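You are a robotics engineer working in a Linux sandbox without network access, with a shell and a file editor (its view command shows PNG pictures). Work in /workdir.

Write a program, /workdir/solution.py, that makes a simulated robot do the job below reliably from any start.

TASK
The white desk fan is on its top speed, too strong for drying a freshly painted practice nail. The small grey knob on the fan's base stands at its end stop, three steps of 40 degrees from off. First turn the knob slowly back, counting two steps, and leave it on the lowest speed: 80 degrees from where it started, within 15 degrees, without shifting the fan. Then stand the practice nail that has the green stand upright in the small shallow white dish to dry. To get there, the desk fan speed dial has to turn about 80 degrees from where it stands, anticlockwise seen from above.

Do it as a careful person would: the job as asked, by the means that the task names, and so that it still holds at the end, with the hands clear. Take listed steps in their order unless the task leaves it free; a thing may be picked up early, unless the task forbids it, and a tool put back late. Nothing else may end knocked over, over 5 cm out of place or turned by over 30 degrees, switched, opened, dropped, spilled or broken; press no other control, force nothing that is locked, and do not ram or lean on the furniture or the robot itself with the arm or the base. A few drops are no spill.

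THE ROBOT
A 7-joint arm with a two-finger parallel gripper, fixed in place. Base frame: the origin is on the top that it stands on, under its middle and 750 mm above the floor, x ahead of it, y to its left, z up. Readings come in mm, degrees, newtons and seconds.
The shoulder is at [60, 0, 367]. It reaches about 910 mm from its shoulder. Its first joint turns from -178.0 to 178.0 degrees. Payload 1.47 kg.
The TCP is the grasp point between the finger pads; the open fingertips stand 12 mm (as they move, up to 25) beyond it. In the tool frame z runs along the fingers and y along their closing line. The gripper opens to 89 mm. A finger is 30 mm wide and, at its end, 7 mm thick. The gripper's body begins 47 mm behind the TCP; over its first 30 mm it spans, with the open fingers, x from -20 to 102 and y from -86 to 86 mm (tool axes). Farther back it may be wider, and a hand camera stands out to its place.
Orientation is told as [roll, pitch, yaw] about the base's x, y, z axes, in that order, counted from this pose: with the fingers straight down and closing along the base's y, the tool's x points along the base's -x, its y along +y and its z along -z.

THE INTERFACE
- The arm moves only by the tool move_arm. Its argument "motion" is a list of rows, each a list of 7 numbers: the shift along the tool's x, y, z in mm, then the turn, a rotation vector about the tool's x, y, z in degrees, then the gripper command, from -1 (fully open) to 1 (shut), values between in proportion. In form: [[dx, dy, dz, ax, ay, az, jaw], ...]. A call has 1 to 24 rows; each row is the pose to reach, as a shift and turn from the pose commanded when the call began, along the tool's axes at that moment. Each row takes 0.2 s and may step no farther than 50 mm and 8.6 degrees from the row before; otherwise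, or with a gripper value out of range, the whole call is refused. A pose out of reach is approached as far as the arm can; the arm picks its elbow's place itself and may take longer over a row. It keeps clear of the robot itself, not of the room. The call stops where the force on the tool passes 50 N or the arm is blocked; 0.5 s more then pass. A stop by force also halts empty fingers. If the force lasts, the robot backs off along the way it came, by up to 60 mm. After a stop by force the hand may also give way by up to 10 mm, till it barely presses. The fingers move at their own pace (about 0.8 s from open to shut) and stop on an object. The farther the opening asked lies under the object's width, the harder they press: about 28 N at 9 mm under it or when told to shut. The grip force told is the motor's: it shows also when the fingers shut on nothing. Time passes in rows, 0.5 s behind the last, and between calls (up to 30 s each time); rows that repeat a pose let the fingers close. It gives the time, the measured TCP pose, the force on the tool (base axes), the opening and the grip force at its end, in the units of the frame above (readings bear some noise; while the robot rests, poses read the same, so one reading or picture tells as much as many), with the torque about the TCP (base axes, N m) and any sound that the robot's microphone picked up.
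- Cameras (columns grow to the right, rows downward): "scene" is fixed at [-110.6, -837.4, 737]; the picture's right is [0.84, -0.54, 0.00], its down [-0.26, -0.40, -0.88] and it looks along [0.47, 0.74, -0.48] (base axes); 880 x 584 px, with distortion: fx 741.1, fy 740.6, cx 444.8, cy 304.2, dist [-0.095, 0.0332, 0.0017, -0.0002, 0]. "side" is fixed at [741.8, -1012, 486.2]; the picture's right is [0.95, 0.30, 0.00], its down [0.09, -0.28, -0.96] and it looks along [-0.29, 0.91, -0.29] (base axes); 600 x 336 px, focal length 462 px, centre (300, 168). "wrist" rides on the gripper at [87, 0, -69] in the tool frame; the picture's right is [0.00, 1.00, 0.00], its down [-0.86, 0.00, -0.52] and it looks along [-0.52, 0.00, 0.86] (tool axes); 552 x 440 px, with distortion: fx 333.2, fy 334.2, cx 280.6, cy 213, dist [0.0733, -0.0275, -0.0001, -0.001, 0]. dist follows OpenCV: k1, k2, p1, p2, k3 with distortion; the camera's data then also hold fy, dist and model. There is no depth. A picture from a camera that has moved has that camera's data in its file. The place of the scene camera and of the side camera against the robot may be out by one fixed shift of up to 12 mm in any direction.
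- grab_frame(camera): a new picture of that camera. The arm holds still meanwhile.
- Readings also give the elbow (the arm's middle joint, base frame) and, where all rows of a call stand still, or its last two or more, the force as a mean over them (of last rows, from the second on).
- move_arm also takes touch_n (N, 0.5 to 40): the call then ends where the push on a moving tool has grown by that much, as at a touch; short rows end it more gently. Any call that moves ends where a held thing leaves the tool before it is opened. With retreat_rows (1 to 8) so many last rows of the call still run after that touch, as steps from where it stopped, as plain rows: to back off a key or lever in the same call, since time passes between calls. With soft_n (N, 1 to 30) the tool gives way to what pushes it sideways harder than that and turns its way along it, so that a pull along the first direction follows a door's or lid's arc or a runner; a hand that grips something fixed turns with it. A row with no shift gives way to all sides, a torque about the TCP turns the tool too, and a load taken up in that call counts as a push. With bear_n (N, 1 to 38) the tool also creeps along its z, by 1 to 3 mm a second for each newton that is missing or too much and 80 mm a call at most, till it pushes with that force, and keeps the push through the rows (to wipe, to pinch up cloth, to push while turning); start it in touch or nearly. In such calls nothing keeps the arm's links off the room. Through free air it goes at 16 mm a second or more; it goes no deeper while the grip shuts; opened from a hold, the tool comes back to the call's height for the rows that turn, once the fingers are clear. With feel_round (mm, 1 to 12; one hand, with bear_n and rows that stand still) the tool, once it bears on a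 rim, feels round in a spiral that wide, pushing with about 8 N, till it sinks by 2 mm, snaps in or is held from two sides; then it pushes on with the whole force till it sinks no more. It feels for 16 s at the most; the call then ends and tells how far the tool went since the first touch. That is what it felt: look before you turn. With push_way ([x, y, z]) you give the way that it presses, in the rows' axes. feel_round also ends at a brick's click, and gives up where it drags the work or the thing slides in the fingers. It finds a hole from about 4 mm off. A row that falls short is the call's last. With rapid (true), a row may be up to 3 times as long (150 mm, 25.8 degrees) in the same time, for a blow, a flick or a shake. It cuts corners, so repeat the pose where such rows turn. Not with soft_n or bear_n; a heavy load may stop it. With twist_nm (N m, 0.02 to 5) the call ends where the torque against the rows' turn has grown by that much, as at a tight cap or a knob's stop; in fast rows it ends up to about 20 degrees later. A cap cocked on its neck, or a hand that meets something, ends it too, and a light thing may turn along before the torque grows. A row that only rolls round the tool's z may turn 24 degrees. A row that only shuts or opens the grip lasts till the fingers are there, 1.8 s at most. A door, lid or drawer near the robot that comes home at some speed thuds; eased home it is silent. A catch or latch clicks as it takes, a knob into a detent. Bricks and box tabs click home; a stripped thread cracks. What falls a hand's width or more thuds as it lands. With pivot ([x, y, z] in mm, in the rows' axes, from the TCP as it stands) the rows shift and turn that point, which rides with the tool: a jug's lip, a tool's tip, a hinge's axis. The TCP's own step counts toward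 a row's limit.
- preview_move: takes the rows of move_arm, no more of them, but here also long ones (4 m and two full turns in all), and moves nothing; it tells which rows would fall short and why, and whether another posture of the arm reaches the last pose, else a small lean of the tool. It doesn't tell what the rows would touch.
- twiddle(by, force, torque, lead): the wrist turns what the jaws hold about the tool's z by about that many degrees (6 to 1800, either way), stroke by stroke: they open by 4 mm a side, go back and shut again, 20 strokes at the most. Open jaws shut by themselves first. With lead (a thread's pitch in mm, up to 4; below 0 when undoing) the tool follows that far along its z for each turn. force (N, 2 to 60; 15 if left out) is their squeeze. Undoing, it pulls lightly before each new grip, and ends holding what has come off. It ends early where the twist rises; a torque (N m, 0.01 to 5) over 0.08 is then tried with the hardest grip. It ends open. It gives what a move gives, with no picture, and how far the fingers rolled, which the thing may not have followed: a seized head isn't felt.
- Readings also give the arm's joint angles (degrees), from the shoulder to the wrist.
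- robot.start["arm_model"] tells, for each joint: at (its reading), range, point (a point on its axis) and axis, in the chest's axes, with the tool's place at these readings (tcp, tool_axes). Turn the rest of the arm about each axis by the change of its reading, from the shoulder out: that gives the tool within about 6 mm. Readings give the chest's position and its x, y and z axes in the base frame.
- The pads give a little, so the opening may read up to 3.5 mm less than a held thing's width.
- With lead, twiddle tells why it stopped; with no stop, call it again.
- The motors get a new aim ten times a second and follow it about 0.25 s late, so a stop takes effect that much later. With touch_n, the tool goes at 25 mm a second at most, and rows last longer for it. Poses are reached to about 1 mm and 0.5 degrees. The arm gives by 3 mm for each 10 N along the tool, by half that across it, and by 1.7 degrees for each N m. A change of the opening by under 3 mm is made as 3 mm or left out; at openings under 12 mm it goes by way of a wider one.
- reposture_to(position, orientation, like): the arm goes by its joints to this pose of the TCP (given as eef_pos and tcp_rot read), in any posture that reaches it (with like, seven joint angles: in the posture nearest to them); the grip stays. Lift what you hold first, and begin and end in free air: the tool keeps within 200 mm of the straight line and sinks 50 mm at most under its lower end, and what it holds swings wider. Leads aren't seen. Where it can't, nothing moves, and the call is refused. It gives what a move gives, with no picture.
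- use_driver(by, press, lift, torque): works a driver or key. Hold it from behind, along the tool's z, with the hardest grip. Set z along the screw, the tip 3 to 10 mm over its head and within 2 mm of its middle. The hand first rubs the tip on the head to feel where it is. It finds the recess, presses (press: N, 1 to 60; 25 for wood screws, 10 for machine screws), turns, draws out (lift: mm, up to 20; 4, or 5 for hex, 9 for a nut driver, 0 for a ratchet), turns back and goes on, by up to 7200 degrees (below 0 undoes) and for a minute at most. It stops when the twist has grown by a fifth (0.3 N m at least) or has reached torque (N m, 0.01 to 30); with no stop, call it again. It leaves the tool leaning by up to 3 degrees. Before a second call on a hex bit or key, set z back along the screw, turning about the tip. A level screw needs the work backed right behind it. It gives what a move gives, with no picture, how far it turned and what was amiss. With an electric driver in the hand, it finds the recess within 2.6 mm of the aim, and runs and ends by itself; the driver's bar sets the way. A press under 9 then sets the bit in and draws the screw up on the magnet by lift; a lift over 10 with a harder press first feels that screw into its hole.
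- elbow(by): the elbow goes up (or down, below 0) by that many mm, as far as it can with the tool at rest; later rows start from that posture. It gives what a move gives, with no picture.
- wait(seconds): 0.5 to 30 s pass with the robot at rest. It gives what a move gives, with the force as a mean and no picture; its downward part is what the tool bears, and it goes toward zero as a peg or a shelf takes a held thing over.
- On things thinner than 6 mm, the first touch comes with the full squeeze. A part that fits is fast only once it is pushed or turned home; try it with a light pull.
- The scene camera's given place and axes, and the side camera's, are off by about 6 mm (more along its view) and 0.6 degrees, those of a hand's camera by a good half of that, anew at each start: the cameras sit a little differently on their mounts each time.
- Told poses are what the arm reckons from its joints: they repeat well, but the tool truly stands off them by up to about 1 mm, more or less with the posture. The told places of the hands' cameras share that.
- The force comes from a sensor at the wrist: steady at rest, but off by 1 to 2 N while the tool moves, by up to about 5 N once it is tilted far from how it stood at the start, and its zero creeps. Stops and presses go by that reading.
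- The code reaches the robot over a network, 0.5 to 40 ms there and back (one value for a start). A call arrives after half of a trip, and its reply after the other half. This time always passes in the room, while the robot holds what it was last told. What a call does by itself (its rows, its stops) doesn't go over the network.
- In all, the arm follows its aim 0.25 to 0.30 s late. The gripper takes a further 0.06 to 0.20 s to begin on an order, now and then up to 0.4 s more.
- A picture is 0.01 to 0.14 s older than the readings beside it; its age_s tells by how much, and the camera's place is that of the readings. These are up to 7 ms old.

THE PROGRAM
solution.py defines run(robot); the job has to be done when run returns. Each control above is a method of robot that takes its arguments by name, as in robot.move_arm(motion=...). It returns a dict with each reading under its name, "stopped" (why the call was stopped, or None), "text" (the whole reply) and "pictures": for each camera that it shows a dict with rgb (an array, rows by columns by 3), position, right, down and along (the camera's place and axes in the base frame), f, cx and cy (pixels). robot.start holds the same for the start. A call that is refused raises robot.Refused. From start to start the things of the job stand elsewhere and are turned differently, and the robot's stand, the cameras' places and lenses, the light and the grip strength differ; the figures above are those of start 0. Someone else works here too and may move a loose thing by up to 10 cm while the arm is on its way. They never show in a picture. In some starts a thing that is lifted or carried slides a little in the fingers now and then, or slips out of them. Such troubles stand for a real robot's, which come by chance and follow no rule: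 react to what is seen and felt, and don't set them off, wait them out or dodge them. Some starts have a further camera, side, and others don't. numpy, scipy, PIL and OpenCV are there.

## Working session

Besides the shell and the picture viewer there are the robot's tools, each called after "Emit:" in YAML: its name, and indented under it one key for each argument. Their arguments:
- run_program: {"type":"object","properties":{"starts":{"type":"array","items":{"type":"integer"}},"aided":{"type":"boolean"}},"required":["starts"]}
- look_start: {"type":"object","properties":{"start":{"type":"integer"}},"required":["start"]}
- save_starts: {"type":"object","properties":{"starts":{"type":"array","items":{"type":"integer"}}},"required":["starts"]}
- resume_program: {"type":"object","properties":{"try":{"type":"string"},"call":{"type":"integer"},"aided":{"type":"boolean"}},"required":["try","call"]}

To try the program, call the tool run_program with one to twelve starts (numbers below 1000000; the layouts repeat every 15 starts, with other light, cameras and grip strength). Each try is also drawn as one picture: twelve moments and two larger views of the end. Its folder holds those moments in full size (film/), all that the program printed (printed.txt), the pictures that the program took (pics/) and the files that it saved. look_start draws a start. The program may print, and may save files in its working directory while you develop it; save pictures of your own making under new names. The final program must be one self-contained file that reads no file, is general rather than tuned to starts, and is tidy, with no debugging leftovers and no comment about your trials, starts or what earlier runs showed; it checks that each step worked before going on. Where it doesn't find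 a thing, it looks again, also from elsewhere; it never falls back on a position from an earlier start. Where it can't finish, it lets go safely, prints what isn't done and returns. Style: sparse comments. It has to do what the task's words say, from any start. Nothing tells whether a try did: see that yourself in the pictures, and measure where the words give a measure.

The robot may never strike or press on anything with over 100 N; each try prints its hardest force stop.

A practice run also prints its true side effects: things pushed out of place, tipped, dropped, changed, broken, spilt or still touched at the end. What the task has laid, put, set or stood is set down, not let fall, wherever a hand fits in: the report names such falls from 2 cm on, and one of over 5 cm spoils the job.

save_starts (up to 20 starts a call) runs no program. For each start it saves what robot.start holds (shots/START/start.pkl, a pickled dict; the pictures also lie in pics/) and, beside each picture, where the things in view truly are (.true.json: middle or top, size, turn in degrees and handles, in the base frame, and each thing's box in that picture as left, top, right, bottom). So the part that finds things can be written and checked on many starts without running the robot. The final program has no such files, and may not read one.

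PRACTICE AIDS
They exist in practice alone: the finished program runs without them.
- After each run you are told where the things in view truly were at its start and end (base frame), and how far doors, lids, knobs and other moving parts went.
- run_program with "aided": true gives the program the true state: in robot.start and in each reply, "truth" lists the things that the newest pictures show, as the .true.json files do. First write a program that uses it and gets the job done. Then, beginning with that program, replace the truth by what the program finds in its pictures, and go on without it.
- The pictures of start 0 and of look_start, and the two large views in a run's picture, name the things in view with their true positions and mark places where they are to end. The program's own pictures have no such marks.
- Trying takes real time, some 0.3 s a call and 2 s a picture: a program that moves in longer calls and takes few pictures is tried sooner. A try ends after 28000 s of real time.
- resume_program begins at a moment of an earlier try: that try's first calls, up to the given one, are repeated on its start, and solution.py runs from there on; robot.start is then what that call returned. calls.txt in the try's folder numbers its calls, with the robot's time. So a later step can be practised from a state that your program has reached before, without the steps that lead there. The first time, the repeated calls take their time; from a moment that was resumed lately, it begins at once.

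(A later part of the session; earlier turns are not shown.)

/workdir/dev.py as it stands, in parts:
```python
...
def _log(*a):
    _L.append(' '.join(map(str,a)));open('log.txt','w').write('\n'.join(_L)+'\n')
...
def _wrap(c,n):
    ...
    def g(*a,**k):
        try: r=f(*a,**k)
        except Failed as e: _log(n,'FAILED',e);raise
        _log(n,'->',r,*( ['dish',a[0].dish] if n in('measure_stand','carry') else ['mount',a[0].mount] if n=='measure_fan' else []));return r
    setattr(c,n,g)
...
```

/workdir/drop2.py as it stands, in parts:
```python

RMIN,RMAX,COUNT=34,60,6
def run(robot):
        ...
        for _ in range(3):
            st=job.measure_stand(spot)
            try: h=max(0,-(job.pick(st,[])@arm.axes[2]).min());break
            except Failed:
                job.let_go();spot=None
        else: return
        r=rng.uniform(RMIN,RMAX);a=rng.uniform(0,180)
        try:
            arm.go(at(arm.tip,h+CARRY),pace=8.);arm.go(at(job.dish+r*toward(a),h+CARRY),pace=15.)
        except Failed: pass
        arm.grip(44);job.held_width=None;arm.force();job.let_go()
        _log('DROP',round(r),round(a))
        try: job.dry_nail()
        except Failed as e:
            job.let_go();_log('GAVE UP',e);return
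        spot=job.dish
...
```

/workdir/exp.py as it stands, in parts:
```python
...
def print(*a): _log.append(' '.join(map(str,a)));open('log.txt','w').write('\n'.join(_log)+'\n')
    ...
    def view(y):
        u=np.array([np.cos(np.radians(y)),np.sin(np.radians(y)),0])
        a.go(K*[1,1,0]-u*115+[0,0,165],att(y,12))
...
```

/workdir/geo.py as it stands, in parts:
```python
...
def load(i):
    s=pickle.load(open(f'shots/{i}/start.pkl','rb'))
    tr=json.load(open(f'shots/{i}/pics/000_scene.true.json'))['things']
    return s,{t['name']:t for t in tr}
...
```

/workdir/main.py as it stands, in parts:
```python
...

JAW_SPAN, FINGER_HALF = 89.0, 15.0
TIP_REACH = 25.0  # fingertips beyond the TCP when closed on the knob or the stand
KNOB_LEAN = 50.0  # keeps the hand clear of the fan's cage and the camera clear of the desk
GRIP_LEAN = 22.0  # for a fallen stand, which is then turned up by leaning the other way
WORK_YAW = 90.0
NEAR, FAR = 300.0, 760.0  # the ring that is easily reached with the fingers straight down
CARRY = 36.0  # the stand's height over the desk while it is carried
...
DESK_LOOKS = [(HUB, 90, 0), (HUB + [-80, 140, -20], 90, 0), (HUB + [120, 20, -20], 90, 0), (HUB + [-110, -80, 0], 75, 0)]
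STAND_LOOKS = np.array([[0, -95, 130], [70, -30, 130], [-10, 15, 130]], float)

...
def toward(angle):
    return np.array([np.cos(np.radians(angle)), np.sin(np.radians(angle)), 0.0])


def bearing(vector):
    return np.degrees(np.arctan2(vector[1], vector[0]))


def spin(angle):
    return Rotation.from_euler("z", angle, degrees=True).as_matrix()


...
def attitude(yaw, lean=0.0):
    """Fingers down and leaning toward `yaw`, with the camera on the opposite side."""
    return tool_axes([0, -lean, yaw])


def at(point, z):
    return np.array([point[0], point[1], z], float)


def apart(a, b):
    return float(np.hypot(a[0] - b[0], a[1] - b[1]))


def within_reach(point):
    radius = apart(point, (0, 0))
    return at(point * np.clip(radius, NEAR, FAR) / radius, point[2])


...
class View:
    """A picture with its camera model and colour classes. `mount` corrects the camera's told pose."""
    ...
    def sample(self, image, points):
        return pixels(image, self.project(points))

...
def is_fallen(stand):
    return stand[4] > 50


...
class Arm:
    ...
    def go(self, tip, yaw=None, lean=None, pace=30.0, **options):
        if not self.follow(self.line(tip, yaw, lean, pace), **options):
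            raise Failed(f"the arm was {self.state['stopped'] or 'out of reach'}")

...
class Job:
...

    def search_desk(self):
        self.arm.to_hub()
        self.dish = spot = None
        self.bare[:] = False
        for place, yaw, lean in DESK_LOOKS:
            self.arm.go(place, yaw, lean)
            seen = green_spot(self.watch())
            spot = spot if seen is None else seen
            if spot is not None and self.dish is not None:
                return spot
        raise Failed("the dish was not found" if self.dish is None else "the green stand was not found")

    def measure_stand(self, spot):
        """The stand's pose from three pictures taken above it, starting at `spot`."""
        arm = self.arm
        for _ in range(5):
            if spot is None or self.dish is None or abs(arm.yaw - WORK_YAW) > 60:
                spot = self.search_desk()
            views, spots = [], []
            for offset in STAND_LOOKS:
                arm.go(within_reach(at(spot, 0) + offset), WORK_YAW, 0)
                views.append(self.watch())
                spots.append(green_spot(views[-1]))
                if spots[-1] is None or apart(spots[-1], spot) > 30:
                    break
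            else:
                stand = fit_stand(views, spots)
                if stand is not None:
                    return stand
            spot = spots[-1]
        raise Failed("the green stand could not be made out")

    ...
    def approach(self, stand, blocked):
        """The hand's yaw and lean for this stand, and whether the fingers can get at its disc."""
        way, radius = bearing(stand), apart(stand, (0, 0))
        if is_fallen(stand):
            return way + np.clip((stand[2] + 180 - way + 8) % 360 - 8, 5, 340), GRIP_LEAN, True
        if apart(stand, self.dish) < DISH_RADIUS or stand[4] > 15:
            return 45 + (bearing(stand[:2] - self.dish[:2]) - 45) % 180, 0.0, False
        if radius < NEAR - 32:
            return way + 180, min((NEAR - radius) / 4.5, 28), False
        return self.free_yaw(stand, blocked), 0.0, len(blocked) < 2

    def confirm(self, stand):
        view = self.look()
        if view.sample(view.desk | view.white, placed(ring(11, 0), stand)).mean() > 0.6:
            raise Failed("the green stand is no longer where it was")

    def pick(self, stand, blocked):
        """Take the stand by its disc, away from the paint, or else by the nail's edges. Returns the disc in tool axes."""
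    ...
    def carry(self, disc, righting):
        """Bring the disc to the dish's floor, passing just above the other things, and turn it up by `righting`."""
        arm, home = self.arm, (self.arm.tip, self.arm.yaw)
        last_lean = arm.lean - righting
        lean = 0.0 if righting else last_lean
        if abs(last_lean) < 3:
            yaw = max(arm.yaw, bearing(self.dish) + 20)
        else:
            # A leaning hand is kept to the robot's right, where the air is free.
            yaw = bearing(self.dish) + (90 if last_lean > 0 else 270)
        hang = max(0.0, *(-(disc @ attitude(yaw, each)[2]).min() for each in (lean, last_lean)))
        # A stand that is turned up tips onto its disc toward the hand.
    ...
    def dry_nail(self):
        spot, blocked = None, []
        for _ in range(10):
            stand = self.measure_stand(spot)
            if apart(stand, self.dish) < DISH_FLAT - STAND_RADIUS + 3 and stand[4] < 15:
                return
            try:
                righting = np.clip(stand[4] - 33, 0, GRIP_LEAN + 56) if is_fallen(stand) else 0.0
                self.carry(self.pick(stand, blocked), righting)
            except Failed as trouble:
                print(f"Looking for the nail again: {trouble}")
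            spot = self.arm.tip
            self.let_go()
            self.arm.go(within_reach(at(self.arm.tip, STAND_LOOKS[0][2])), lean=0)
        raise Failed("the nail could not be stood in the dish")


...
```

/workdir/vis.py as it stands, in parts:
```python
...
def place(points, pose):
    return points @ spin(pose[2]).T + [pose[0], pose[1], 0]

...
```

View /workdir/pics/a.png

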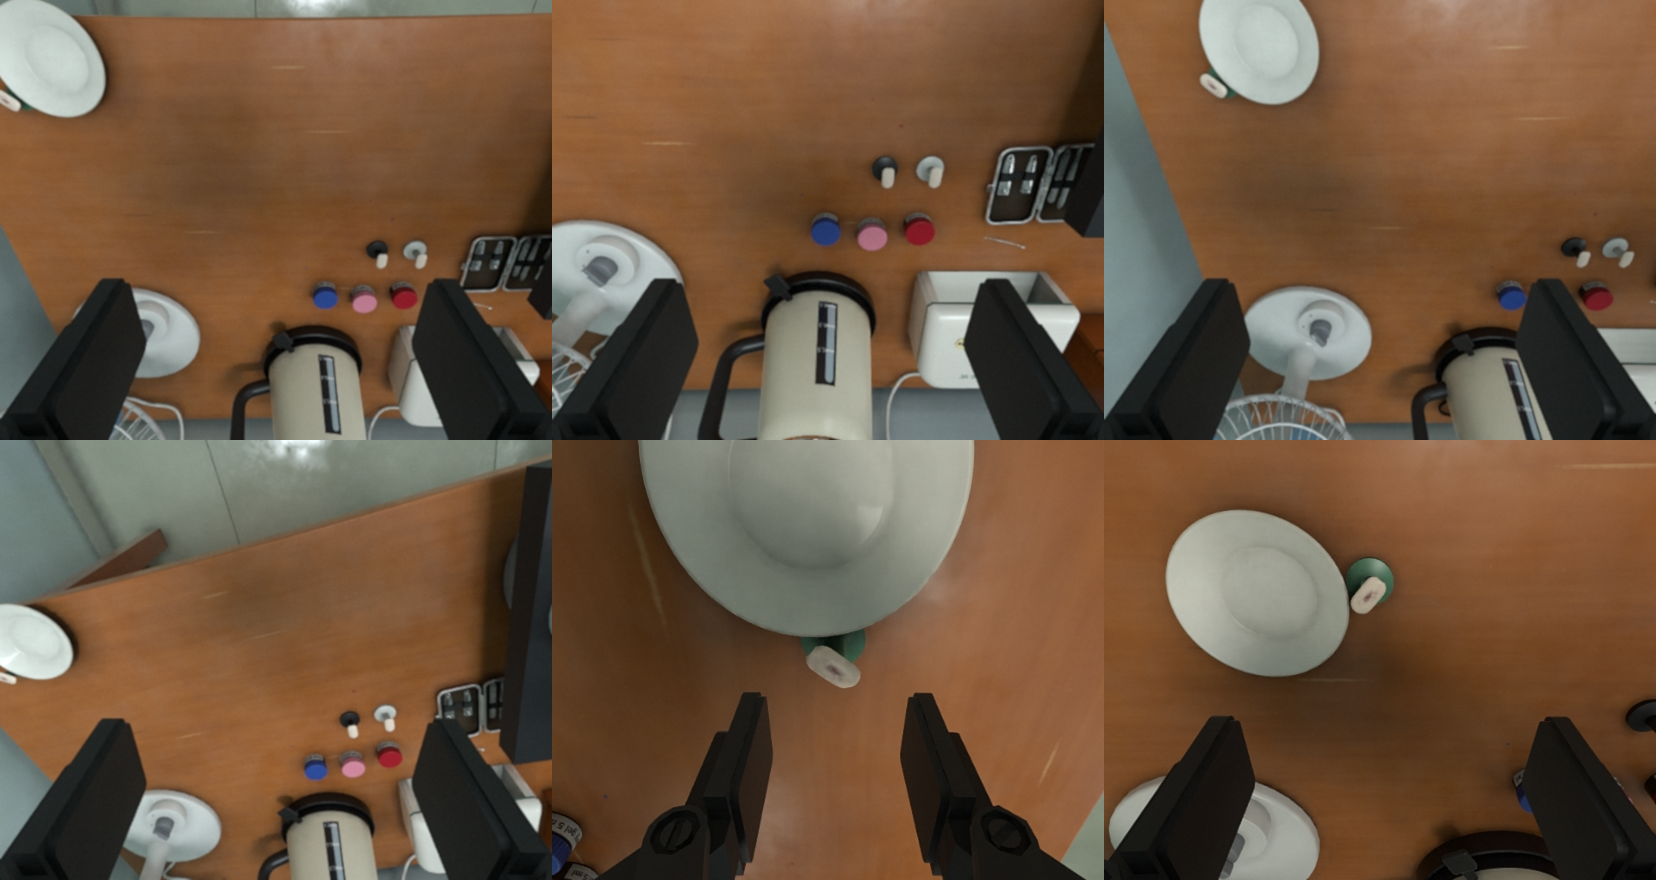

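```bash
cd /workdir && python3 - <<'E'
import pickle,numpy as np,cv2
from main import *
def ray(v,uv,z):
    K=np.array([[v.focal[0],0,v.centre[0]],[0,v.focal[1],v.centre[1]],[0,0,1]])
    p=cv2.undistortPoints(np.array([[uv]],float),K,v.dist)[0,0];d=np.r_[p,1]@v.axes
    return (v.place+d*(z-v.place[2])/d[2]).round()
v=View(pickle.load(open('runs/010_start2/c83.pkl','rb'))['pictures']['wrist'])
print('wall/floor',ray(v,(40,3),-750),ray(v,(108,100),-750),ray(v,(30,5),-680))
print('desk edge',ray(v,(2,300),0),ray(v,(70,350),0))
v=View(pickle.load(open('runs/010_start2/c81.pkl','rb'))['pictures']['wrist'])
print('desk edge',ray(v,(2,40),0),ray(v,(90,280),0))
import glob
for f in glob.glob('runs/010_start0/c*.pkl'):
    r=pickle.load(open(f,'rb'))
    for t in r.get('truth',[]):
        if t['name'] in('desk fan','desk fan vanes','kettle'): print({k:t[k] for k in t if k in('name','centre','size','yaw','foot_top_z')})
E
```

```text
wall/floor [1007. -373. -750.] [ 963.  -89. -750.] [ 996. -365. -680.]
desk edge [887.  83.   0.] [854. 225.  -0.]
desk edge [871. -74.   0.] [880. 248.   0.]
{'name': 'desk fan vanes', 'centre': [651.0, 324.0, 266.0]}
{'name': 'desk fan', 'centre': [671.0, 361.0, 201.0], 'size': [268.0, 220.0, 399.0], 'yaw': -30.0, 'foot_top_z': [-2.0, 403.0]}
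{'name': 'desk fan vanes', 'centre': [651.0, 324.0, 266.0]}
{'name': 'desk fan', 'centre': [671.0, 361.0, 201.0], 'size': [268.0, 220.0, 399.0], 'yaw': -30.0, 'foot_top_z': [-2.0, 403.0]}
{'name': 'desk fan vanes', 'centre': [651.0, 324.0, 266.0]}
{'name': 'desk fan', 'centre': [671.0, 361.0, 201.0], 'size': [268.0, 220.0, 399.0], 'yaw': -30.0, 'foot_top_z': [-2.0, 403.0]}
{'name': 'desk fan vanes', 'centre': [651.0, 324.0, 266.0]}
{'name': 'desk fan', 'centre': [671.0, 361.0, 201.0], 'size': [268.0, 220.0, 399.0], 'yaw': -30.0, 'foot_top_z': [-2.0, 403.0]}
{'name': 'kettle', 'centre': [393.0, 435.0, 114.0], 'size': [219.0, 156.0, 196.0], 'yaw': 0.0, 'foot_top_z': [16.0, 212.0]}
{'name': 'desk fan', 'centre': [671.0, 361.0, 201.0], 'size': [268.0, 220.0, 399.0], 'yaw': -30.0, 'foot_top_z': [-2.0, 403.0]}
{'name': 'desk fan vanes', 'centre': [651.0, 324.0, 266.0]}
{'name': 'kettle', 'centre': [393.0, 435.0, 114.0], 'size': [219.0, 156.0, 196.0], 'yaw': 0.0, 'foot_top_z': [16.0, 212.0]}
{'name': 'desk fan vanes', 'centre': [651.0, 324.0, 266.0]}
{'name': 'desk fan', 'centre': [671.0, 361.0, 201.0], 'size': [268.0, 220.0, 399.0], 'yaw': -30.0, 'foot_top_z': [-2.0, 403.0]}
{'name': 'desk fan vanes', 'centre': [651.0, 324.0, 266.0]}
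{'name': 'desk fan vanes', 'centre': [651.0, 324.0, 266.0]}
{'name': 'kettle', 'centre': [393.0, 435.0, 114.0], 'size': [219.0, 156.0, 196.0], 'yaw': 0.0, 'foot_top_z': [16.0, 212.0]}
{'name': 'desk fan vanes', 'centre': [651.0, 324.0, 266.0]}
{'name': 'desk fan', 'centre': [671.0, 361.0, 201.0], 'size': [268.0, 220.0, 399.0], 'yaw': -30.0, 'foot_top_z': [-2.0, 403.0]}
{'name': 'desk fan vanes', 'centre': [651.0, 324.0, 266.0]}
{'name': 'desk fan', 'centre': [671.0, 361.0, 201.0], 'size': [268.0, 220.0, 399.0], 'yaw': -30.0, 'foot_top_z': [-2.0, 403.0]}
{'name': 'desk fan vanes', 'centre': [651.0, 324.0, 266.0]}
{'name': 'desk fan', 'centre': [671.0, 361.0, 201.0], 'size': [268.0, 220.0, 399.0], 'yaw': -30.0, 'foot_top_z': [-2.0, 403.0]}
{'name': 'desk fan vanes', 'centre': [651.0, 324.0, 266.0]}
{'name': 'desk fan', 'centre': [671.0, 361.0, 201.0], 'size': [268.0, 220.0, 399.0], 'yaw': -30.0, 'foot_top_z': [-2.0, 403.0]}
{'name': 'kettle', 'centre': [393.0, 435.0, 114.0], 'size': [219.0, 156.0, 196.0], 'yaw': 0.0, 'foot_top_z': [16.0, 212.0]}
{'name': 'desk fan vanes', 'centre': [651.0, 324.0, 266.0]}
{'name': 'desk fan vanes', 'centre': [651.0, 324.0, 266.0]}
{'name': 'desk fan', 'centre': [671.0, 361.0, 201.0], 'size': [268.0, 220.0, 399.0], 'yaw': -30.0, 'foot_top_z': [-2.0, 403.0]}
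{'name': 'desk fan vanes', 'centre': [651.0, 324.0, 266.0]}
{'name': 'desk fan vanes', 'centre': [651.0, 324.0, 266.0]}
{'name': 'desk fan vanes', 'centre': [651.0, 324.0, 266.0]}
{'name': 'desk fan', 'centre': [671.0, 361.0, 201.0], 'size': [268.0, 220.0, 399.0], 'yaw': -30.0, 'foot_top_z': [-2.0, 403.0]}
{'name': 'kettle', 'centre': [393.0, 435.0, 114.0], 'size': [219.0, 156.0, 196.0], 'yaw': 0.0, 'foot_top_z': [16.0, 212.0]}
{'name': 'desk fan', 'centre': [671.0, 361.0, 201.0], 'size': [268.0, 220.0, 399.0], 'yaw': -30.0, 'foot_top_z': [-2.0, 403.0]}
{'name': 'desk fan vanes', 'centre': [651.0, 324.0, 266.0]}
{'name': 'desk fan vanes', 'centre': [651.0, 324.0, 266.0]}
{'name': 'desk fan', 'centre': [671.0, 361.0, 201.0], 'size': [268.0, 220.0, 399.0], 'yaw': -30.0, 'foot_top_z': [-2.0, 403.0]}
{'name': 'desk fan vanes', 'centre': [651.0, 324.0, 266.0]}
{'name': 'desk fan', 'centre': [671.0, 361.0, 201.0], 'size': [268.0, 220.0, 399.0], 'yaw': -30.0, 'foot_top_z': [-2.0, 403.0]}
{'name': 'desk fan vanes', 'centre': [651.0, 324.0, 266.0]}
{'name': 'desk fan vanes', 'centre': [651.0, 324.0, 266.0]}
{'name': 'desk fan', 'centre': [671.0, 361.0, 201.0], 'size': [268.0, 220.0, 399.0], 'yaw': -30.0, 'foot_top_z': [-2.0, 403.0]}
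{'name': 'desk fan vanes', 'centre': [651.0, 324.0, 266.0]}
{'name': 'desk fan', 'centre': [671.0, 361.0, 201.0], 'size': [268.0, 220.0, 399.0], 'yaw': -30.0, 'foot_top_z': [-2.0, 403.0]}
{'name': 'desk fan vanes', 'centre': [651.0, 324.0, 266.0]}
{'name': 'desk fan', 'centre': [671.0, 361.0, 201.0], 'size': [268.0, 220.0, 399.0], 'yaw': -30.0, 'foot_top_z': [-2.0, 403.0]}
{'name': 'desk fan vanes', 'centre': [651.0, 324.0, 266.0]}
{'name': 'desk fan', 'centre': [671.0, 361.0, 201.0], 'size': [268.0, 220.0, 399.0], 'yaw': -30.0, 'foot_top_z': [-2.0, 403.0]}
{'name': 'desk fan vanes', 'centre': [651.0, 324.0, 266.0]}
{'name': 'desk fan vanes', 'centre': [651.0, 324.0, 266.0]}
{'name': 'desk fan vanes', 'centre': [651.0, 324.0, 266.0]}
{'name': 'desk fan', 'centre': [671.0, 361.0, 201.0], 'size': [268.0, 220.0, 399.0], 'yaw': -30.0, 'foot_top_z': [-2.0, 403.0]}
{'name': 'desk fan vanes', 'centre': [651.0, 324.0, 266.0]}
{'name': 'desk fan vanes', 'centre': [651.0, 324.0, 266.0]}
{'name': 'desk fan', 'centre': [671.0, 361.0, 201.0], 'size': [268.0, 220.0, 399.0], 'yaw': -30.0, 'foot_top_z': [-2.0, 403.0]}
{'name': 'kettle', 'centre': [393.0, 435.0, 114.0], 'size': [219.0, 156.0, 196.0], 'yaw': 0.0, 'foot_top_z': [16.0, 212.0]}
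{'name': 'desk fan vanes', 'centre': [651.0, 324.0, 266.0]}
{'name': 'desk fan', 'centre': [671.0, 361.0, 201.0], 'size': [268.0, 220.0, 399.0], 'yaw': -30.0, 'foot_top_z': [-2.0, 403.0]}
{'name': 'desk fan vanes', 'centre': [651.0, 324.0, 266.0]}
{'name': 'desk fan', 'centre': [671.0, 361.0, 201.0], 'size': [268.0, 220.0, 399.0], 'yaw': -30.0, 'foot_top_z': [-2.0, 403.0]}
{'name': 'desk fan vanes', 'centre': [651.0, 324.0, 266.0]}
{'name': 'desk fan vanes', 'centre': [651.0, 324.0, 266.0]}
{'name': 'desk fan', 'centre': [671.0, 361.0, 201.0], 'size': [268.0, 220.0, 399.0], 'yaw': -30.0, 'foot_top_z': [-2.0, 403.0]}
{'name': 'desk fan vanes', 'centre': [651.0, 324.0, 266.0]}
{'name': 'desk fan vanes', 'centre': [651.0, 324.0, 266.0]}
{'name': 'desk fan vanes', 'centre': [651.0, 324.0, 266.0]}
{'name': 'desk fan', 'centre': [671.0, 361.0, 201.0], 'size': [268.0, 220.0, 399.0], 'yaw': -30.0, 'foot_top_z': [-2.0, 403.0]}
{'name': 'desk fan vanes', 'centre': [651.0, 324.0, 266.0]}
{'name': 'desk fan', 'centre': [671.0, 361.0, 201.0], 'size': [268.0, 220.0, 399.0], 'yaw': -30.0, 'foot_top_z': [-2.0, 403.0]}
{'name': 'desk fan vanes', 'centre': [651.0, 324.0, 266.0]}
{'name': 'desk fan', 'centre': [671.0, 361.0, 201.0], 'size': [268.0, 220.0, 399.0], 'yaw': -30.0, 'foot_top_z': [-2.0, 403.0]}
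{'name': 'kettle', 'centre': [393.0, 435.0, 114.0], 'size': [219.0, 156.0, 196.0], 'yaw': 0.0, 'foot_top_z': [16.0, 212.0]}
{'name': 'desk fan vanes', 'centre': [651.0, 324.0, 266.0]}
{'name': 'desk fan vanes', 'centre': [651.0, 324.0, 266.0]}
{'name': 'desk fan vanes', 'centre': [651.0, 324.0, 266.0]}
{'name': 'desk fan', 'centre': [671.0, 361.0, 201.0], 'size': [268.0, 220.0, 399.0], 'yaw': -30.0, 'foot_top_z': [-2.0, 403.0]}
{'name': 'kettle', 'centre': [393.0, 435.0, 114.0], 'size': [219.0, 156.0, 196.0], 'yaw': 0.0, 'foot_top_z': [16.0, 212.0]}
{'name': 'desk fan vanes', 'centre': [651.0, 324.0, 266.0]}
{'name': 'desk fan', 'centre': [671.0, 361.0, 201.0], 'size': [268.0, 220.0, 399.0], 'yaw': -30.0, 'foot_top_z': [-2.0, 403.0]}
{'name': 'desk fan vanes', 'centre': [651.0, 324.0, 266.0]}
{'name': 'desk fan', 'centre': [671.0, 361.0, 201.0], 'size': [268.0, 220.0, 399.0], 'yaw': -30.0, 'foot_top_z': [-2.0, 403.0]}
{'name': 'desk fan vanes', 'centre': [651.0, 324.0, 266.0]}
{'name': 'desk fan', 'centre': [671.0, 361.0, 201.0], 'size': [268.0, 220.0, 399.0], 'yaw': -30.0, 'foot_top_z': [-2.0, 403.0]}
{'name': 'desk fan vanes', 'centre': [651.0, 324.0, 266.0]}
{'name': 'desk fan', 'centre': [671.0, 361.0, 201.0], 'size': [268.0, 220.0, 399.0], 'yaw': -30.0, 'foot_top_z': [-2.0, 403.0]}
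{'name': 'desk fan vanes', 'centre': [651.0, 324.0, 266.0]}
{'name': 'desk fan', 'centre': [671.0, 361.0, 201.0], 'size': [268.0, 220.0, 399.0], 'yaw': -30.0, 'foot_top_z': [-2.0, 403.0]}
{'name': 'desk fan vanes', 'centre': [651.0, 324.0, 266.0]}
{'name': 'desk fan vanes', 'centre': [651.0, 324.0, 266.0]}
{'name': 'desk fan', 'centre': [671.0, 361.0, 201.0], 'size': [268.0, 220.0, 399.0], 'yaw': -30.0, 'foot_top_z': [-2.0, 403.0]}
{'name': 'desk fan vanes', 'centre': [651.0, 324.0, 266.0]}
{'name': 'desk fan', 'centre': [671.0, 361.0, 201.0], 'size': [268.0, 220.0, 399.0], 'yaw': -30.0, 'foot_top_z': [-2.0, 403.0]}
{'name': 'desk fan vanes', 'centre': [651.0, 324.0, 266.0]}
{'name': 'desk fan', 'centre': [671.0, 361.0, 201.0], 'size': [268.0, 220.0, 399.0], 'yaw': -30.0, 'foot_top_z': [-2.0, 403.0]}
{'name': 'desk fan', 'centre': [671.0, 361.0, 201.0], 'size': [268.0, 220.0, 399.0], 'yaw': -30.0, 'foot_top_z': [-2.0, 403.0]}
{'name': 'desk fan vanes', 'centre': [651.0, 324.0, 266.0]}
{'name': 'kettle', 'centre': [393.0, 435.0, 114.0], 'size': [219.0, 156.0, 196.0], 'yaw': 0.0, 'foot_top_z': [16.0, 212.0]}
{'name': 'desk fan vanes', 'centre': [651.0, 324.0, 266.0]}
{'name': 'kettle', 'centre': [393.0, 435.0, 114.0], 'size': [219.0, 156.0, 196.0], 'yaw': 0.0, 'foot_top_z': [16.0, 212.0]}
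{'name': 'desk fan vanes', 'centre': [651.0, 324.0, 266.0]}
{'name': 'desk fan', 'centre': [671.0, 361.0, 201.0], 'size': [268.0, 220.0, 399.0], 'yaw': -30.0, 'foot_top_z': [-2.0, 403.0]}
{'name': 'desk fan', 'centre': [671.0, 361.0, 201.0], 'size': [268.0, 220.0, 399.0], 'yaw': -30.0, 'foot_top_z': [-2.0, 403.0]}
{'name': 'desk fan vanes', 'centre': [651.0, 324.0, 266.0]}
{'name': 'desk fan vanes', 'centre': [651.0, 324.0, 266.0]}
{'name': 'desk fan', 'centre': [671.0, 361.0, 201.0], 'size': [268.0, 220.0, 399.0], 'yaw': -30.0, 'foot_top_z': [-2.0, 403.0]}
{'name': 'desk fan vanes', 'centre': [651.0, 324.0, 266.0]}
{'name': 'desk fan', 'centre': [671.0, 361.0, 201.0], 'size': [268.0, 220.0, 399.0], 'yaw': -30.0, 'foot_top_z': [-2.0, 403.0]}
{'name': 'desk fan vanes', 'centre': [651.0, 324.0, 266.0]}
{'name': 'desk fan', 'centre': [671.0, 361.0, 201.0], 'size': [268.0, 220.0, 399.0], 'yaw': -30.0, 'foot_top_z': [-2.0, 403.0]}
{'name': 'kettle', 'centre': [393.0, 435.0, 114.0], 'size': [219.0, 156.0, 196.0], 'yaw': 0.0, 'foot_top_z': [16.0, 212.0]}
{'name': 'kettle', 'centre': [393.0, 435.0, 114.0], 'size': [219.0, 156.0, 196.0], 'yaw': 0.0, 'foot_top_z': [16.0, 212.0]}
{'name': 'desk fan', 'centre': [671.0, 361.0, 201.0], 'size': [268.0, 220.0, 399.0], 'yaw': -30.0, 'foot_top_z': [-2.0, 403.0]}
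{'name': 'desk fan vanes', 'centre': [651.0, 324.0, 266.0]}
{'name': 'desk fan', 'centre': [671.0, 361.0, 201.0], 'size': [268.0, 220.0, 399.0], 'yaw': -30.0, 'foot_top_z': [-2.0, 403.0]}
{'name': 'desk fan', 'centre': [671.0, 361.0, 201.0], 'size': [268.0, 220.0, 399.0], 'yaw': -30.0, 'foot_top_z': [-2.0, 403.0]}
{'name': 'desk fan vanes', 'centre': [651.0, 324.0, 266.0]}
{'name': 'desk fan vanes', 'centre': [651.0, 324.0, 266.0]}
{'name': 'desk fan', 'centre': [671.0, 361.0, 201.0], 'size': [268.0, 220.0, 399.0], 'yaw': -30.0, 'foot_top_z': [-2.0, 403.0]}
{'name': 'desk fan vanes', 'centre': [651.0, 324.0, 266.0]}
{'name': 'desk fan', 'centre': [671.0, 361.0, 201.0], 'size': [268.0, 220.0, 399.0], 'yaw': -30.0, 'foot_top_z': [-2.0, 403.0]}
{'name': 'desk fan vanes', 'centre': [651.0, 324.0, 266.0]}
{'name': 'desk fan', 'centre': [671.0, 361.0, 201.0], 'size': [268.0, 220.0, 399.0], 'yaw': -30.0, 'foot_top_z': [-2.0, 403.0]}
{'name': 'desk fan vanes', 'centre': [651.0, 324.0, 266.0]}
{'name': 'desk fan', 'centre': [671.0, 361.0, 201.0], 'size': [268.0, 220.0, 399.0], 'yaw': -30.0, 'foot_top_z': [-2.0, 403.0]}
{'name': 'kettle', 'centre': [393.0, 435.0, 114.0], 'size': [219.0, 156.0, 196.0], 'yaw': 0.0, 'foot_top_z': [16.0, 212.0]}
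{'name': 'desk fan vanes', 'centre': [651.0, 324.0, 266.0]}
{'name': 'desk fan', 'centre': [671.0, 361.0, 201.0], 'size': [268.0, 220.0, 399.0], 'yaw': -30.0, 'foot_top_z': [-2.0, 403.0]}
{'name': 'desk fan vanes', 'centre': [651.0, 324.0, 266.0]}
{'name': 'desk fan', 'centre': [671.0, 361.0, 201.0], 'size': [268.0, 220.0, 399.0], 'yaw': -30.0, 'foot_top_z': [-2.0, 403.0]}
{'name': 'desk fan vanes', 'centre': [651.0, 324.0, 266.0]}
{'name': 'desk fan', 'centre': [671.0, 361.0, 201.0], 'size': [268.0, 220.0, 399.0], 'yaw': -30.0, 'foot_top_z': [-2.0, 403.0]}
{'name': 'desk fan vanes', 'centre': [651.0, 324.0, 266.0]}
{'name': 'desk fan vanes', 'centre': [651.0, 324.0, 266.0]}
{'name': 'desk fan', 'centre': [671.0, 361.0, 201.0], 'size': [268.0, 220.0, 399.0], 'yaw': -30.0, 'foot_top_z': [-2.0, 403.0]}
{'name': 'kettle', 'centre': [393.0, 435.0, 114.0], 'size': [219.0, 156.0, 196.0], 'yaw': 0.0, 'foot_top_z': [16.0, 212.0]}
{'name': 'desk fan vanes', 'centre': [651.0, 324.0, 266.0]}
{'name': 'desk fan', 'centre': [671.0, 361.0, 201.0], 'size': [268.0, 220.0, 399.0], 'yaw': -30.0, 'foot_top_z': [-2.0, 403.0]}
{'name': 'desk fan vanes', 'centre': [651.0, 324.0, 266.0]}
{'name': 'desk fan', 'centre': [671.0, 361.0, 201.0], 'size': [268.0, 220.0, 399.0], 'yaw': -30.0, 'foot_top_z': [-2.0, 403.0]}
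{'name': 'desk fan vanes', 'centre': [651.0, 324.0, 266.0]}
{'name': 'desk fan', 'centre': [671.0, 361.0, 201.0], 'size': [268.0, 220.0, 399.0], 'yaw': -30.0, 'foot_top_z': [-2.0, 403.0]}
{'name': 'desk fan vanes', 'centre': [651.0, 324.0, 266.0]}
{'name': 'desk fan vanes', 'centre': [651.0, 324.0, 266.0]}
{'name': 'desk fan', 'centre': [671.0, 361.0, 201.0], 'size': [268.0, 220.0, 399.0], 'yaw': -30.0, 'foot_top_z': [-2.0, 403.0]}
{'name': 'desk fan vanes', 'centre': [651.0, 324.0, 266.0]}
{'name': 'desk fan vanes', 'centre': [651.0, 324.0, 266.0]}
{'name': 'desk fan', 'centre': [671.0, 361.0, 201.0], 'size': [268.0, 220.0, 399.0], 'yaw': -30.0, 'foot_top_z': [-2.0, 403.0]}
{'name': 'desk fan vanes', 'centre': [651.0, 324.0, 266.0]}
{'name': 'desk fan vanes', 'centre': [651.0, 324.0, 266.0]}
{'name': 'desk fan vanes', 'centre': [651.0, 324.0, 266.0]}
{'name': 'desk fan', 'centre': [671.0, 361.0, 201.0], 'size': [268.0, 220.0, 399.0], 'yaw': -30.0, 'foot_top_z': [-2.0, 403.0]}
{'name': 'desk fan vanes', 'centre': [651.0, 324.0, 266.0]}
{'name': 'desk fan', 'centre': [671.0, 361.0, 201.0], 'size': [268.0, 220.0, 399.0], 'yaw': -30.0, 'foot_top_z': [-2.0, 403.0]}
{'name': 'desk fan vanes', 'centre': [651.0, 324.0, 266.0]}
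{'name': 'desk fan', 'centre': [671.0, 361.0, 201.0], 'size': [268.0, 220.0, 399.0], 'yaw': -30.0, 'foot_top_z': [-2.0, 403.0]}
{'name': 'kettle', 'centre': [393.0, 435.0, 114.0], 'size': [219.0, 156.0, 196.0], 'yaw': 0.0, 'foot_top_z': [16.0, 212.0]}
{'name': 'desk fan vanes', 'centre': [651.0, 324.0, 266.0]}
{'name': 'desk fan vanes', 'centre': [651.0, 324.0, 266.0]}
{'name': 'desk fan vanes', 'centre': [651.0, 324.0, 266.0]}
{'name': 'desk fan', 'centre': [671.0, 361.0, 201.0], 'size': [268.0, 220.0, 399.0], 'yaw': -30.0, 'foot_top_z': [-2.0, 403.0]}
{'name': 'kettle', 'centre': [393.0, 435.0, 114.0], 'size': [219.0, 156.0, 196.0], 'yaw': 0.0, 'foot_top_z': [16.0, 212.0]}
{'name': 'desk fan vanes', 'centre': [651.0, 324.0, 266.0]}
{'name': 'desk fan', 'centre': [671.0, 361.0, 201.0], 'size': [268.0, 220.0, 399.0], 'yaw': -30.0, 'foot_top_z': [-2.0, 403.0]}
{'name': 'kettle', 'centre': [393.0, 435.0, 114.0], 'size': [219.0, 156.0, 196.0], 'yaw': 0.0, 'foot_top_z': [16.0, 212.0]}
{'name': 'kettle', 'centre': [393.0, 435.0, 114.0], 'size': [219.0, 156.0, 196.0], 'yaw': 0.0, 'foot_top_z': [16.0, 212.0]}
{'name': 'desk fan', 'centre': [671.0, 361.0, 201.0], 'size': [268.0, 220.0, 399.0], 'yaw': -30.0, 'foot_top_z': [-2.0, 403.0]}
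{'name': 'desk fan vanes', 'centre': [651.0, 324.0, 266.0]}
{'name': 'desk fan vanes', 'centre': [651.0, 324.0, 266.0]}
{'name': 'desk fan', 'centre': [671.0, 361.0, 201.0], 'size': [268.0, 220.0, 399.0], 'yaw': -30.0, 'foot_top_z': [-2.0, 403.0]}
{'name': 'desk fan vanes', 'centre': [651.0, 324.0, 266.0]}
{'name': 'desk fan', 'centre': [671.0, 361.0, 201.0], 'size': [268.0, 220.0, 399.0], 'yaw': -30.0, 'foot_top_z': [-2.0, 403.0]}
{'name': 'desk fan vanes', 'centre': [651.0, 324.0, 266.0]}
{'name': 'desk fan', 'centre': [671.0, 361.0, 201.0], 'size': [268.0, 220.0, 399.0], 'yaw': -30.0, 'foot_top_z': [-2.0, 403.0]}
{'name': 'desk fan vanes', 'centre': [651.0, 324.0, 266.0]}
{'name': 'desk fan', 'centre': [671.0, 361.0, 201.0], 'size': [268.0, 220.0, 399.0], 'yaw': -30.0, 'foot_top_z': [-2.0, 403.0]}
{'name': 'desk fan', 'centre': [671.0, 361.0, 201.0], 'size': [268.0, 220.0, 399.0], 'yaw': -30.0, 'foot_top_z': [-2.0, 403.0]}
```

```bash
cd /workdir && python3 - <<'E'
s=open('main.py').read()
def rep(a,b):
    global s
    assert s.count(a)==1,(s.count(a),a)
    s=s.replace(a,b)
rep("STAND_LOOKS = np.array([[0, -95, 130], [70, -30, 130], [-10, 15, 130]], float)",
    "LOOK_HEIGHT = 130.0\nSTAND_LOOKS = [(-95, 0, LOOK_HEIGHT), (-30, 70, LOOK_HEIGHT), (15, -10, LOOK_HEIGHT)]  # ahead, to the left, up")
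rep("GRIP_LEAN = 22.0  # for a fallen stand, which is then turned up by leaning the other way",
    "GRIP_LEAN, RELEASE_LEAN = 22.0, -56.0  # a fallen stand is turned up by leaning from one to the other")
rep("JAW_SPAN, FINGER_HALF = 89.0, 15.0","JAW_SPAN, FINGER_HALF, HAND_LENGTH = 89.0, 15.0, 270.0")
rep('''    def search_desk(self):''','''    def desk_looks(self):
        yield from DESK_LOOKS
        # The dish's rim may hide the stand.
        if self.dish is not None:
            for yaw in (bearing(self.dish) + 15, 150):
                yield within_reach(at(self.dish, 200) - 70 * toward(yaw)), yaw, 0

    def search_desk(self):''')
rep("for place, yaw, lean in DESK_LOOKS:","for place, yaw, lean in self.desk_looks():")
rep('''    def measure_stand(self, spot):''','''    def look_yaw(self, spot):
        """What stands right behind the dish is looked at along its rim."""
        side = bearing(spot - self.dish)
        if not (40 < apart(spot, self.dish) < 95 and 10 < side < 170):
            return WORK_YAW
        return side + 90 if side < 70 else max(side - 90, bearing(spot) + 15)

    def measure_stand(self, spot):''')
rep('''            views, spots = [], []
            for offset in STAND_LOOKS:
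                arm.go(within_reach(at(spot, 0) + offset), WORK_YAW, 0)
''','''            views, spots, yaw = [], [], self.look_yaw(spot)
            for offset in STAND_LOOKS:
                arm.go(within_reach(at(spot, 0) + spin(yaw) @ offset), yaw, 0)
''')
rep('''            return way + np.clip((stand[2] + 180 - way + 8) % 360 - 8, 5, 340), GRIP_LEAN, True
''','''            yaw = way + np.clip((stand[2] + 180 - way + 8) % 360 - 8, 8, 340)
            for lean in (GRIP_LEAN, GRIP_LEAN / 2, 0.0):
                if NEAR - 20 < apart(stand, HAND_LENGTH * attitude(yaw, lean)[:, 2]) < FAR + 15:
                    break
            return yaw, lean, True
''')
rep("view.sample(view.desk | view.white, placed","view.sample(view.desk, placed")
rep("last_lean = arm.lean - righting","last_lean = max(arm.lean - righting, RELEASE_LEAN)")
rep('''                righting = np.clip(stand[4] - 33, 0, GRIP_LEAN + 56) if is_fallen(stand) else 0.0
                self.carry(self.pick(stand, blocked), righting)
''','''                # From a third of a right angle, the stand tips onto its disc by itself.
                self.carry(self.pick(stand, blocked), stand[4] - 33 if is_fallen(stand) else 0.0)
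''')
rep("at(self.arm.tip, STAND_LOOKS[0][2])","at(self.arm.tip, LOOK_HEIGHT)")
open('main.py','w').write(s)
d=open('dev.py').read()
d=d.replace("_log(n,'->',r,","_log(n,'->',r.mean(0) if n=='pick' else r,")
open('dev.py','w').write(d)
d=open('drop2.py').read()
d=d.replace("RMIN,RMAX,COUNT=34,60,6","RMIN,RMAX,COUNT=50,68,5").replace("SEED=1","SEED=2")
d=d.replace("job.dish+r*toward(a),h+CARRY),pace=15.)","within_reach(job.dish+r*toward(a)) if apart(job.dish+r*toward(a),(0,0))<275 else job.dish+r*toward(a),h+CARRY),pace=15.)")
open('drop2.py','w').write(d)
E
cat main.py dev.py drop2.py > solution.py; python3 -c "import solution"
```

```text
(no output)
```

Emit:
run_program:
  starts: [1,2,7,8]
  aided: true

```text
start 1: the program ran to its end; ended at 713 s after 484 calls; force stops 0; side effects: none; picture: runs/011_start1/film.png
truly, at the start (base frame, mm): desk fan speed dial middle [585.0, 303.0, 48.0], turned to 120.0 degrees (shut 0.0, open 120.0); practice nail on a green stand middle [357.0, 201.0, 16.0], turned 138.0 degrees; trinket dish middle [315.0, 88.0, 12.0], turned 177.0 degrees; kettle lid middle [315.0, 436.0, 215.0], turned to -0.0 degrees (shut 0.0, open 82.0); pink gel pot lid middle [237.0, 273.0, 19.0], turned 2.0 degrees; blue gel pot lid middle [299.0, 265.0, 19.0], turned 14.0 degrees; pink gel pot middle [237.0, 273.0, 11.0], turned 2.0 degrees; blue gel pot middle [299.0, 265.0, 11.0], turned 14.0 degrees; kettle switch middle [367.0, 338.0, 38.0], turned to 0.0 degrees (shut 0.0, open 14.0); kettle middle [343.0, 435.0, 114.0], turned 0.0 degrees; red gel pot lid middle [175.0, 265.0, 19.0], turned -10.0 degrees; sixty second key middle [117.0, 395.0, 88.0], slid to -0.0 (shut 0.0, open 2.0); red gel pot middle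 [175.0, 265.0, 11.0], turned -10.0 degrees; practice nail on a black stand middle [225.0, 182.0, 16.0], turned 90.0 degrees; practice nail on a white stand middle [170.0, 182.0, 16.0], turned 90.0 degrees; kettle base middle [312.0, 435.0, 12.0], turned 0.0 degrees
truly, at the end (base frame, mm): desk fan speed dial middle [585.0, 303.0, 48.0], turned to 120.0 degrees (shut 0.0, open 120.0); practice nail on a green stand middle [313.0, 85.0, 24.0], turned 108.0 degrees; trinket dish middle [315.0, 88.0, 12.0], turned 177.0 degrees; practice nail on a black stand middle [225.0, 179.0, 16.0], turned 96.0 degrees; blue gel pot lid middle [299.0, 265.0, 19.0], turned 14.0 degrees; blue gel pot middle [299.0, 265.0, 11.0], turned 14.0 degrees; practice nail on a white stand middle [170.0, 182.0, 16.0], turned 90.0 degrees; pink gel pot lid middle [237.0, 273.0, 19.0], turned 2.0 degrees; pink gel pot middle [237.0, 273.0, 11.0], turned 2.0 degrees; red gel pot lid middle [175.0, 265.0, 19.0], turned -10.0 degrees; red gel pot middle [175.0, 265.0, 11.0], turned -10.0 degrees; kettle switch middle [367.0, 338.0, 38.0], turned to 0.0 degrees (shut 0.0, open 14.0); blue case clasp button middle [94.0, 208.0, 8.0], slid to -0.0 (shut 0.0, open 2.0); manicure case middle [62.0, 206.0, 5.0], turned 93.0 degrees; kettle lid middle [315.0, 436.0, 215.0], turned to -0.0 degrees (shut 0.0, open 82.0); kettle middle [343.0, 435.0, 114.0], turned 0.0 degrees
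truly, parts that move: desk fan speed dial turns from 0 (shut) to 120 (open) degrees: 120 at the start, 120 to 120 on the way, 120 at the end; kettle lid turns from 0 (shut) to 82 (open) degrees: -0 at the start, -0 to -0 on the way, -0 at the end; kettle switch turns from 0 (shut) to 14 (open) degrees: 0 at the start, 0 to 0 on the way, 0 at the end; sixty second key slides from 0 (shut) to 2 (open) mm: -0 at the start, -0 to -0 on the way, -0 at the end; desk fan vanes turns from 0 (shut) to 180 (open) degrees: 32705 at the start, 32705 to 2.99279e+06 on the way, 2.99279e+06 at the end; blue case clasp button slides from 0 (shut) to 2 (open) mm: -0 at the start, -0 to -0 on the way, -0 at the end; blue set large clipper elastic slides from 0 (shut) to 6 (open) mm: 2.4 at the start, 2.4 to 2.4 on the way, 2.4 at the end; blue set large nail clipper lever turns from 0 (shut) to 174 (open) degrees: -0 at the start, -0 to -0 on the way, -0 at the end
Looking for the nail again: something is in the fingers' way
Looking for the nail again: something is in the fingers' way
Looking for the nail again: something is in the fingers' way
Looking for the nail again: something is in the fingers' way
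Looking for the nail again: something is in the fingers' way

start 2: the program ran to its end; ended at 167 s after 116 calls; force stops 0; side effects: green tip tipped; green tip on the floor; green tip was dropped, not set down; picture: runs/011_start2/film.png
truly, at the start (base frame, mm): desk fan speed dial middle [685.0, 303.0, 48.0], turned to 120.0 degrees (shut 0.0, open 120.0); practice nail on a green stand middle [452.0, 185.0, 16.0], turned -139.0 degrees; trinket dish middle [706.0, -74.0, 12.0], turned 3.0 degrees; practice nail on a black stand middle [325.0, 182.0, 16.0], turned 90.0 degrees; practice nail on a white stand middle [270.0, 182.0, 16.0], turned 90.0 degrees; blue gel pot lid middle [399.0, 265.0, 19.0], turned 14.0 degrees; pink gel pot lid middle [337.0, 273.0, 19.0], turned 2.0 degrees; kettle lid middle [415.0, 436.0, 215.0], turned to -0.0 degrees (shut 0.0, open 82.0); red gel pot lid middle [275.0, 265.0, 19.0], turned -10.0 degrees; blue gel pot middle [399.0, 265.0, 11.0], turned 14.0 degrees; pink gel pot middle [337.0, 273.0, 11.0], turned 2.0 degrees; red gel pot middle [275.0, 265.0, 11.0], turned -10.0 degrees; blue case clasp button middle [194.0, 208.0, 8.0], slid to -0.0 (shut 0.0, open 2.0); kettle switch middle [467.0, 338.0, 38.0], turned to 0.0 degrees (shut 0.0, open 14.0); blue set large clipper elastic middle [176.0, 192.0, 6.0], slid to 2.4 (shut 0.0, open 6.0); blue set large nail clipper lever middle [176.0, 197.0, 7.0], turned to -0.0 degrees (shut 0.0, open 174.0)
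truly, at the end (base frame, mm): desk fan speed dial middle [685.0, 303.0, 48.0], turned to 120.0 degrees (shut 0.0, open 120.0); practice nail on a green stand middle [409.0, -53.0, -739.0], turned -107.0 degrees; trinket dish middle [706.0, -74.0, 12.0], turned 3.0 degrees; desk fan vanes middle [701.0, 324.0, 266.0], turned to 728138.6 degrees (shut 0.0, open 180.0)
truly, parts that move: desk fan speed dial turns from 0 (shut) to 120 (open) degrees: 120 at the start, 120 to 120 on the way, 120 at the end; kettle lid turns from 0 (shut) to 82 (open) degrees: -0 at the start, -0 to -0 on the way, -0 at the end; blue case clasp button slides from 0 (shut) to 2 (open) mm: -0 at the start, -0 to -0 on the way, -0 at the end; kettle switch turns from 0 (shut) to 14 (open) degrees: 0 at the start, 0 to 0 on the way, 0 at the end; blue set large clipper elastic slides from 0 (shut) to 6 (open) mm: 2.4 at the start, 2.4 to 2.4 on the way, 2.4 at the end; blue set large nail clipper lever turns from 0 (shut) to 174 (open) degrees: -0 at the start, -0 to -0 on the way, -0 at the end; desk fan vanes turns from 0 (shut) to 180 (open) degrees: 39324.6 at the start, 39324.6 to 728139 on the way, 728139 at the end; blue set large nail clipper jaw turns from 0 (shut) to 2 (open) degrees: -0 at the start, -0 to -0 on the way, -0 at the end
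Looking for the nail again: the nail did not get to the dish's floor

start 7: the program ran to its end; ended at 476 s after 334 calls; force stops 0; side effects: none; picture: runs/011_start7/film.png
truly, at the start (base frame, mm): desk fan speed dial middle [685.0, 303.0, 48.0], turned to 120.0 degrees (shut 0.0, open 120.0); practice nail on a green stand middle [370.0, 105.0, 16.0], turned 125.0 degrees; trinket dish middle [301.0, -23.0, 12.0], turned -99.0 degrees
truly, at the end (base frame, mm): desk fan speed dial middle [685.0, 303.0, 48.0], turned to 120.0 degrees (shut 0.0, open 120.0); practice nail on a green stand middle [298.0, -32.0, 24.0], turned -11.0 degrees; trinket dish middle [301.0, -23.0, 12.0], turned -99.0 degrees; practice nail on a black stand middle [325.0, 182.0, 16.0], turned 90.0 degrees; practice nail on a white stand middle [270.0, 182.0, 16.0], turned 90.0 degrees; blue set large clipper elastic middle [176.0, 192.0, 6.0], slid to 2.4 (shut 0.0, open 6.0); large nail clipper middle [176.0, 190.0, 4.0], turned 93.0 degrees; blue set large nail clipper jaw middle [176.0, 196.0, 6.0], turned to -0.0 degrees (shut 0.0, open 2.0); blue set large nail clipper lever middle [176.0, 197.0, 7.0], turned to -0.0 degrees (shut 0.0, open 174.0); blue case clasp button middle [194.0, 208.0, 8.0], slid to -0.0 (shut 0.0, open 2.0); blue set spare elastic middle [162.0, 192.0, 3.0], slid to -0.0 (shut 0.0, open 6.0); blue set small clipper elastic middle [149.0, 191.0, 6.0], slid to 2.4 (shut 0.0, open 6.0); manicure case middle [162.0, 206.0, 5.0], turned 93.0 degrees; red gel pot lid middle [275.0, 265.0, 19.0], turned -10.0 degrees; red gel pot middle [275.0, 265.0, 11.0], turned -10.0 degrees; pink gel pot lid middle [337.0, 273.0,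 19.0], turned 2.0 degrees
truly, parts that move: desk fan speed dial turns from 0 (shut) to 120 (open) degrees: 120 at the start, 120 to 120 on the way, 120 at the end; desk fan vanes turns from 0 (shut) to 180 (open) degrees: 36289 at the start, 36289 to 1.99726e+06 on the way, 1.99726e+06 at the end; kettle switch turns from 0 (shut) to 14 (open) degrees: 0 at the start, 0 to 0 on the way, 0 at the end; kettle lid turns from 0 (shut) to 82 (open) degrees: -0 at the start, -0 to -0 on the way, -0 at the end; blue case clasp button slides from 0 (shut) to 2 (open) mm: -0 at the start, -0 to -0 on the way, -0 at the end; blue set large clipper elastic slides from 0 (shut) to 6 (open) mm: 2.4 at the start, 2.4 to 2.4 on the way, 2.4 at the end; blue set large nail clipper jaw turns from 0 (shut) to 2 (open) degrees: -0 at the start, -0 to -0 on the way, -0 at the end; blue set large nail clipper lever turns from 0 (shut) to 174 (open) degrees: -0 at the start, -0 to -0 on the way, -0 at the end

start 8: the program ran to its end; ended at 267 s after 191 calls; force stops 0; side effects: green tip tipped; practice nail on a green stand was let fall 4 cm into its place; picture: runs/011_start8/film.png
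truly, at the start (base frame, mm): desk fan speed dial middle [635.0, 303.0, 48.0], turned to 120.0 degrees (shut 0.0, open 120.0); practice nail on a green stand middle [376.0, 162.0, 16.0], turned -35.0 degrees; trinket dish middle [554.0, 114.0, 12.0], turned 76.0 degrees; desk fan vanes middle [651.0, 324.0, 266.0], turned to 26548.6 degrees (shut 0.0, open 180.0); practice nail on a black stand middle [275.0, 182.0, 16.0], turned 90.0 degrees
truly, at the end (base frame, mm): desk fan speed dial middle [676.0, 305.0, 48.0], turned to 120.0 degrees (shut 0.0, open 120.0); practice nail on a green stand middle [557.0, 235.0, 11.0], turned -2.0 degrees; trinket dish middle [554.0, 114.0, 12.0], turned 76.0 degrees; desk fan vanes middle [686.0, 329.0, 266.0], turned to 1148305.3 degrees (shut 0.0, open 180.0); desk fan middle [696.0, 370.0, 201.0], turned -15.0 degrees; kettle switch middle [417.0, 338.0, 38.0], turned to 0.0 degrees (shut 0.0, open 14.0); blue gel pot lid middle [349.0, 265.0, 19.0], turned 14.0 degrees; blue gel pot middle [349.0, 265.0, 11.0], turned 14.0 degrees; kettle middle [393.0, 435.0, 114.0], turned 0.0 degrees; kettle lid middle [365.0, 436.0, 215.0], turned to -0.0 degrees (shut 0.0, open 82.0); pink gel pot lid middle [287.0, 273.0, 19.0], turned 2.0 degrees; pink gel pot middle [287.0, 273.0, 11.0], turned 2.0 degrees; kettle base middle [362.0, 435.0, 12.0], turned 0.0 degrees; practice nail on a black stand middle [275.0, 182.0, 16.0], turned 90.0 degrees; fan cord middle [663.0, 559.0, 35.0]; red gel pot lid middle [225.0, 265.0, 19.0], turned -10.0 degrees
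truly, parts that move: desk fan speed dial turns from 0 (shut) to 120 (open) degrees: 120 at the start, 120 to 120 on the way, 120 at the end; desk fan vanes turns from 0 (shut) to 180 (open) degrees: 26548.6 at the start, 26548.6 to 1.14831e+06 on the way, 1.14831e+06 at the end; kettle switch turns from 0 (shut) to 14 (open) degrees: 0 at the start, 0 to 0 on the way, 0 at the end; kettle lid turns from 0 (shut) to 82 (open) degrees: -0 at the start, -0 to -0 on the way, -0 at the end; blue case clasp button slides from 0 (shut) to 2 (open) mm: -0 at the start, -0 to -0 on the way, -0 at the end; blue set large clipper elastic slides from 0 (shut) to 6 (open) mm: 2.4 at the start, 2.4 to 2.4 on the way, 2.4 at the end; blue set large nail clipper lever turns from 0 (shut) to 174 (open) degrees: -0 at the start, -0 to -0 on the way, -0 at the end; blue set large nail clipper jaw turns from 0 (shut) to 2 (open) degrees: -0 at the start, -0 to -0 on the way, -0 at the end
Looking for the nail again: the arm was stopped in row 9: the force on the tool changed by as much as was asked; the commanded pose now lies on the row's line, as far along as the tool got
Looking for the nail again: the arm was stopped in row 5: the force on the tool changed by as much as was asked; the commanded pose now lies on the row's line, as far along as the tool got
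Looking for the nail again: the arm was stopped in row 16: the force on the tool changed by as much as was asked; the commanded pose now lies on the row's line, as far along as the tool got
Looking for the nail again: the arm was stopped in row 17: the force on the tool changed by as much as was asked; the commanded pose now lies on the row's line, as far along as the tool got
Looking for the nail again: the arm was stopped in row 18: the force on the tool changed by as much as was asked; the commanded pose now lies on the row's line, as far along as the tool got
Looking for the nail again: the arm was stopped in row 18: the force on the tool changed by as much as was asked; the commanded pose now lies on the row's line, as far along as the tool got
Looking for the nail again: the arm was stopped in row 18: the force on the tool changed by as much as was asked; the commanded pose now lies on the row's line, as far along as the tool got
Looking for the nail again: the arm was stopped in row 18: the force on the tool changed by as much as was asked; the commanded pose now lies on the row's line, as far along as the tool got
Looking for the nail again: the arm was stopped in row 18: the force on the tool changed by as much as was asked; the commanded pose now lies on the row's line, as far along as the tool got
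Looking for the nail again: the arm was stopped in row 18: the force on the tool changed by as much as was asked; the commanded pose now lies on the row's line, as far along as the tool got
```

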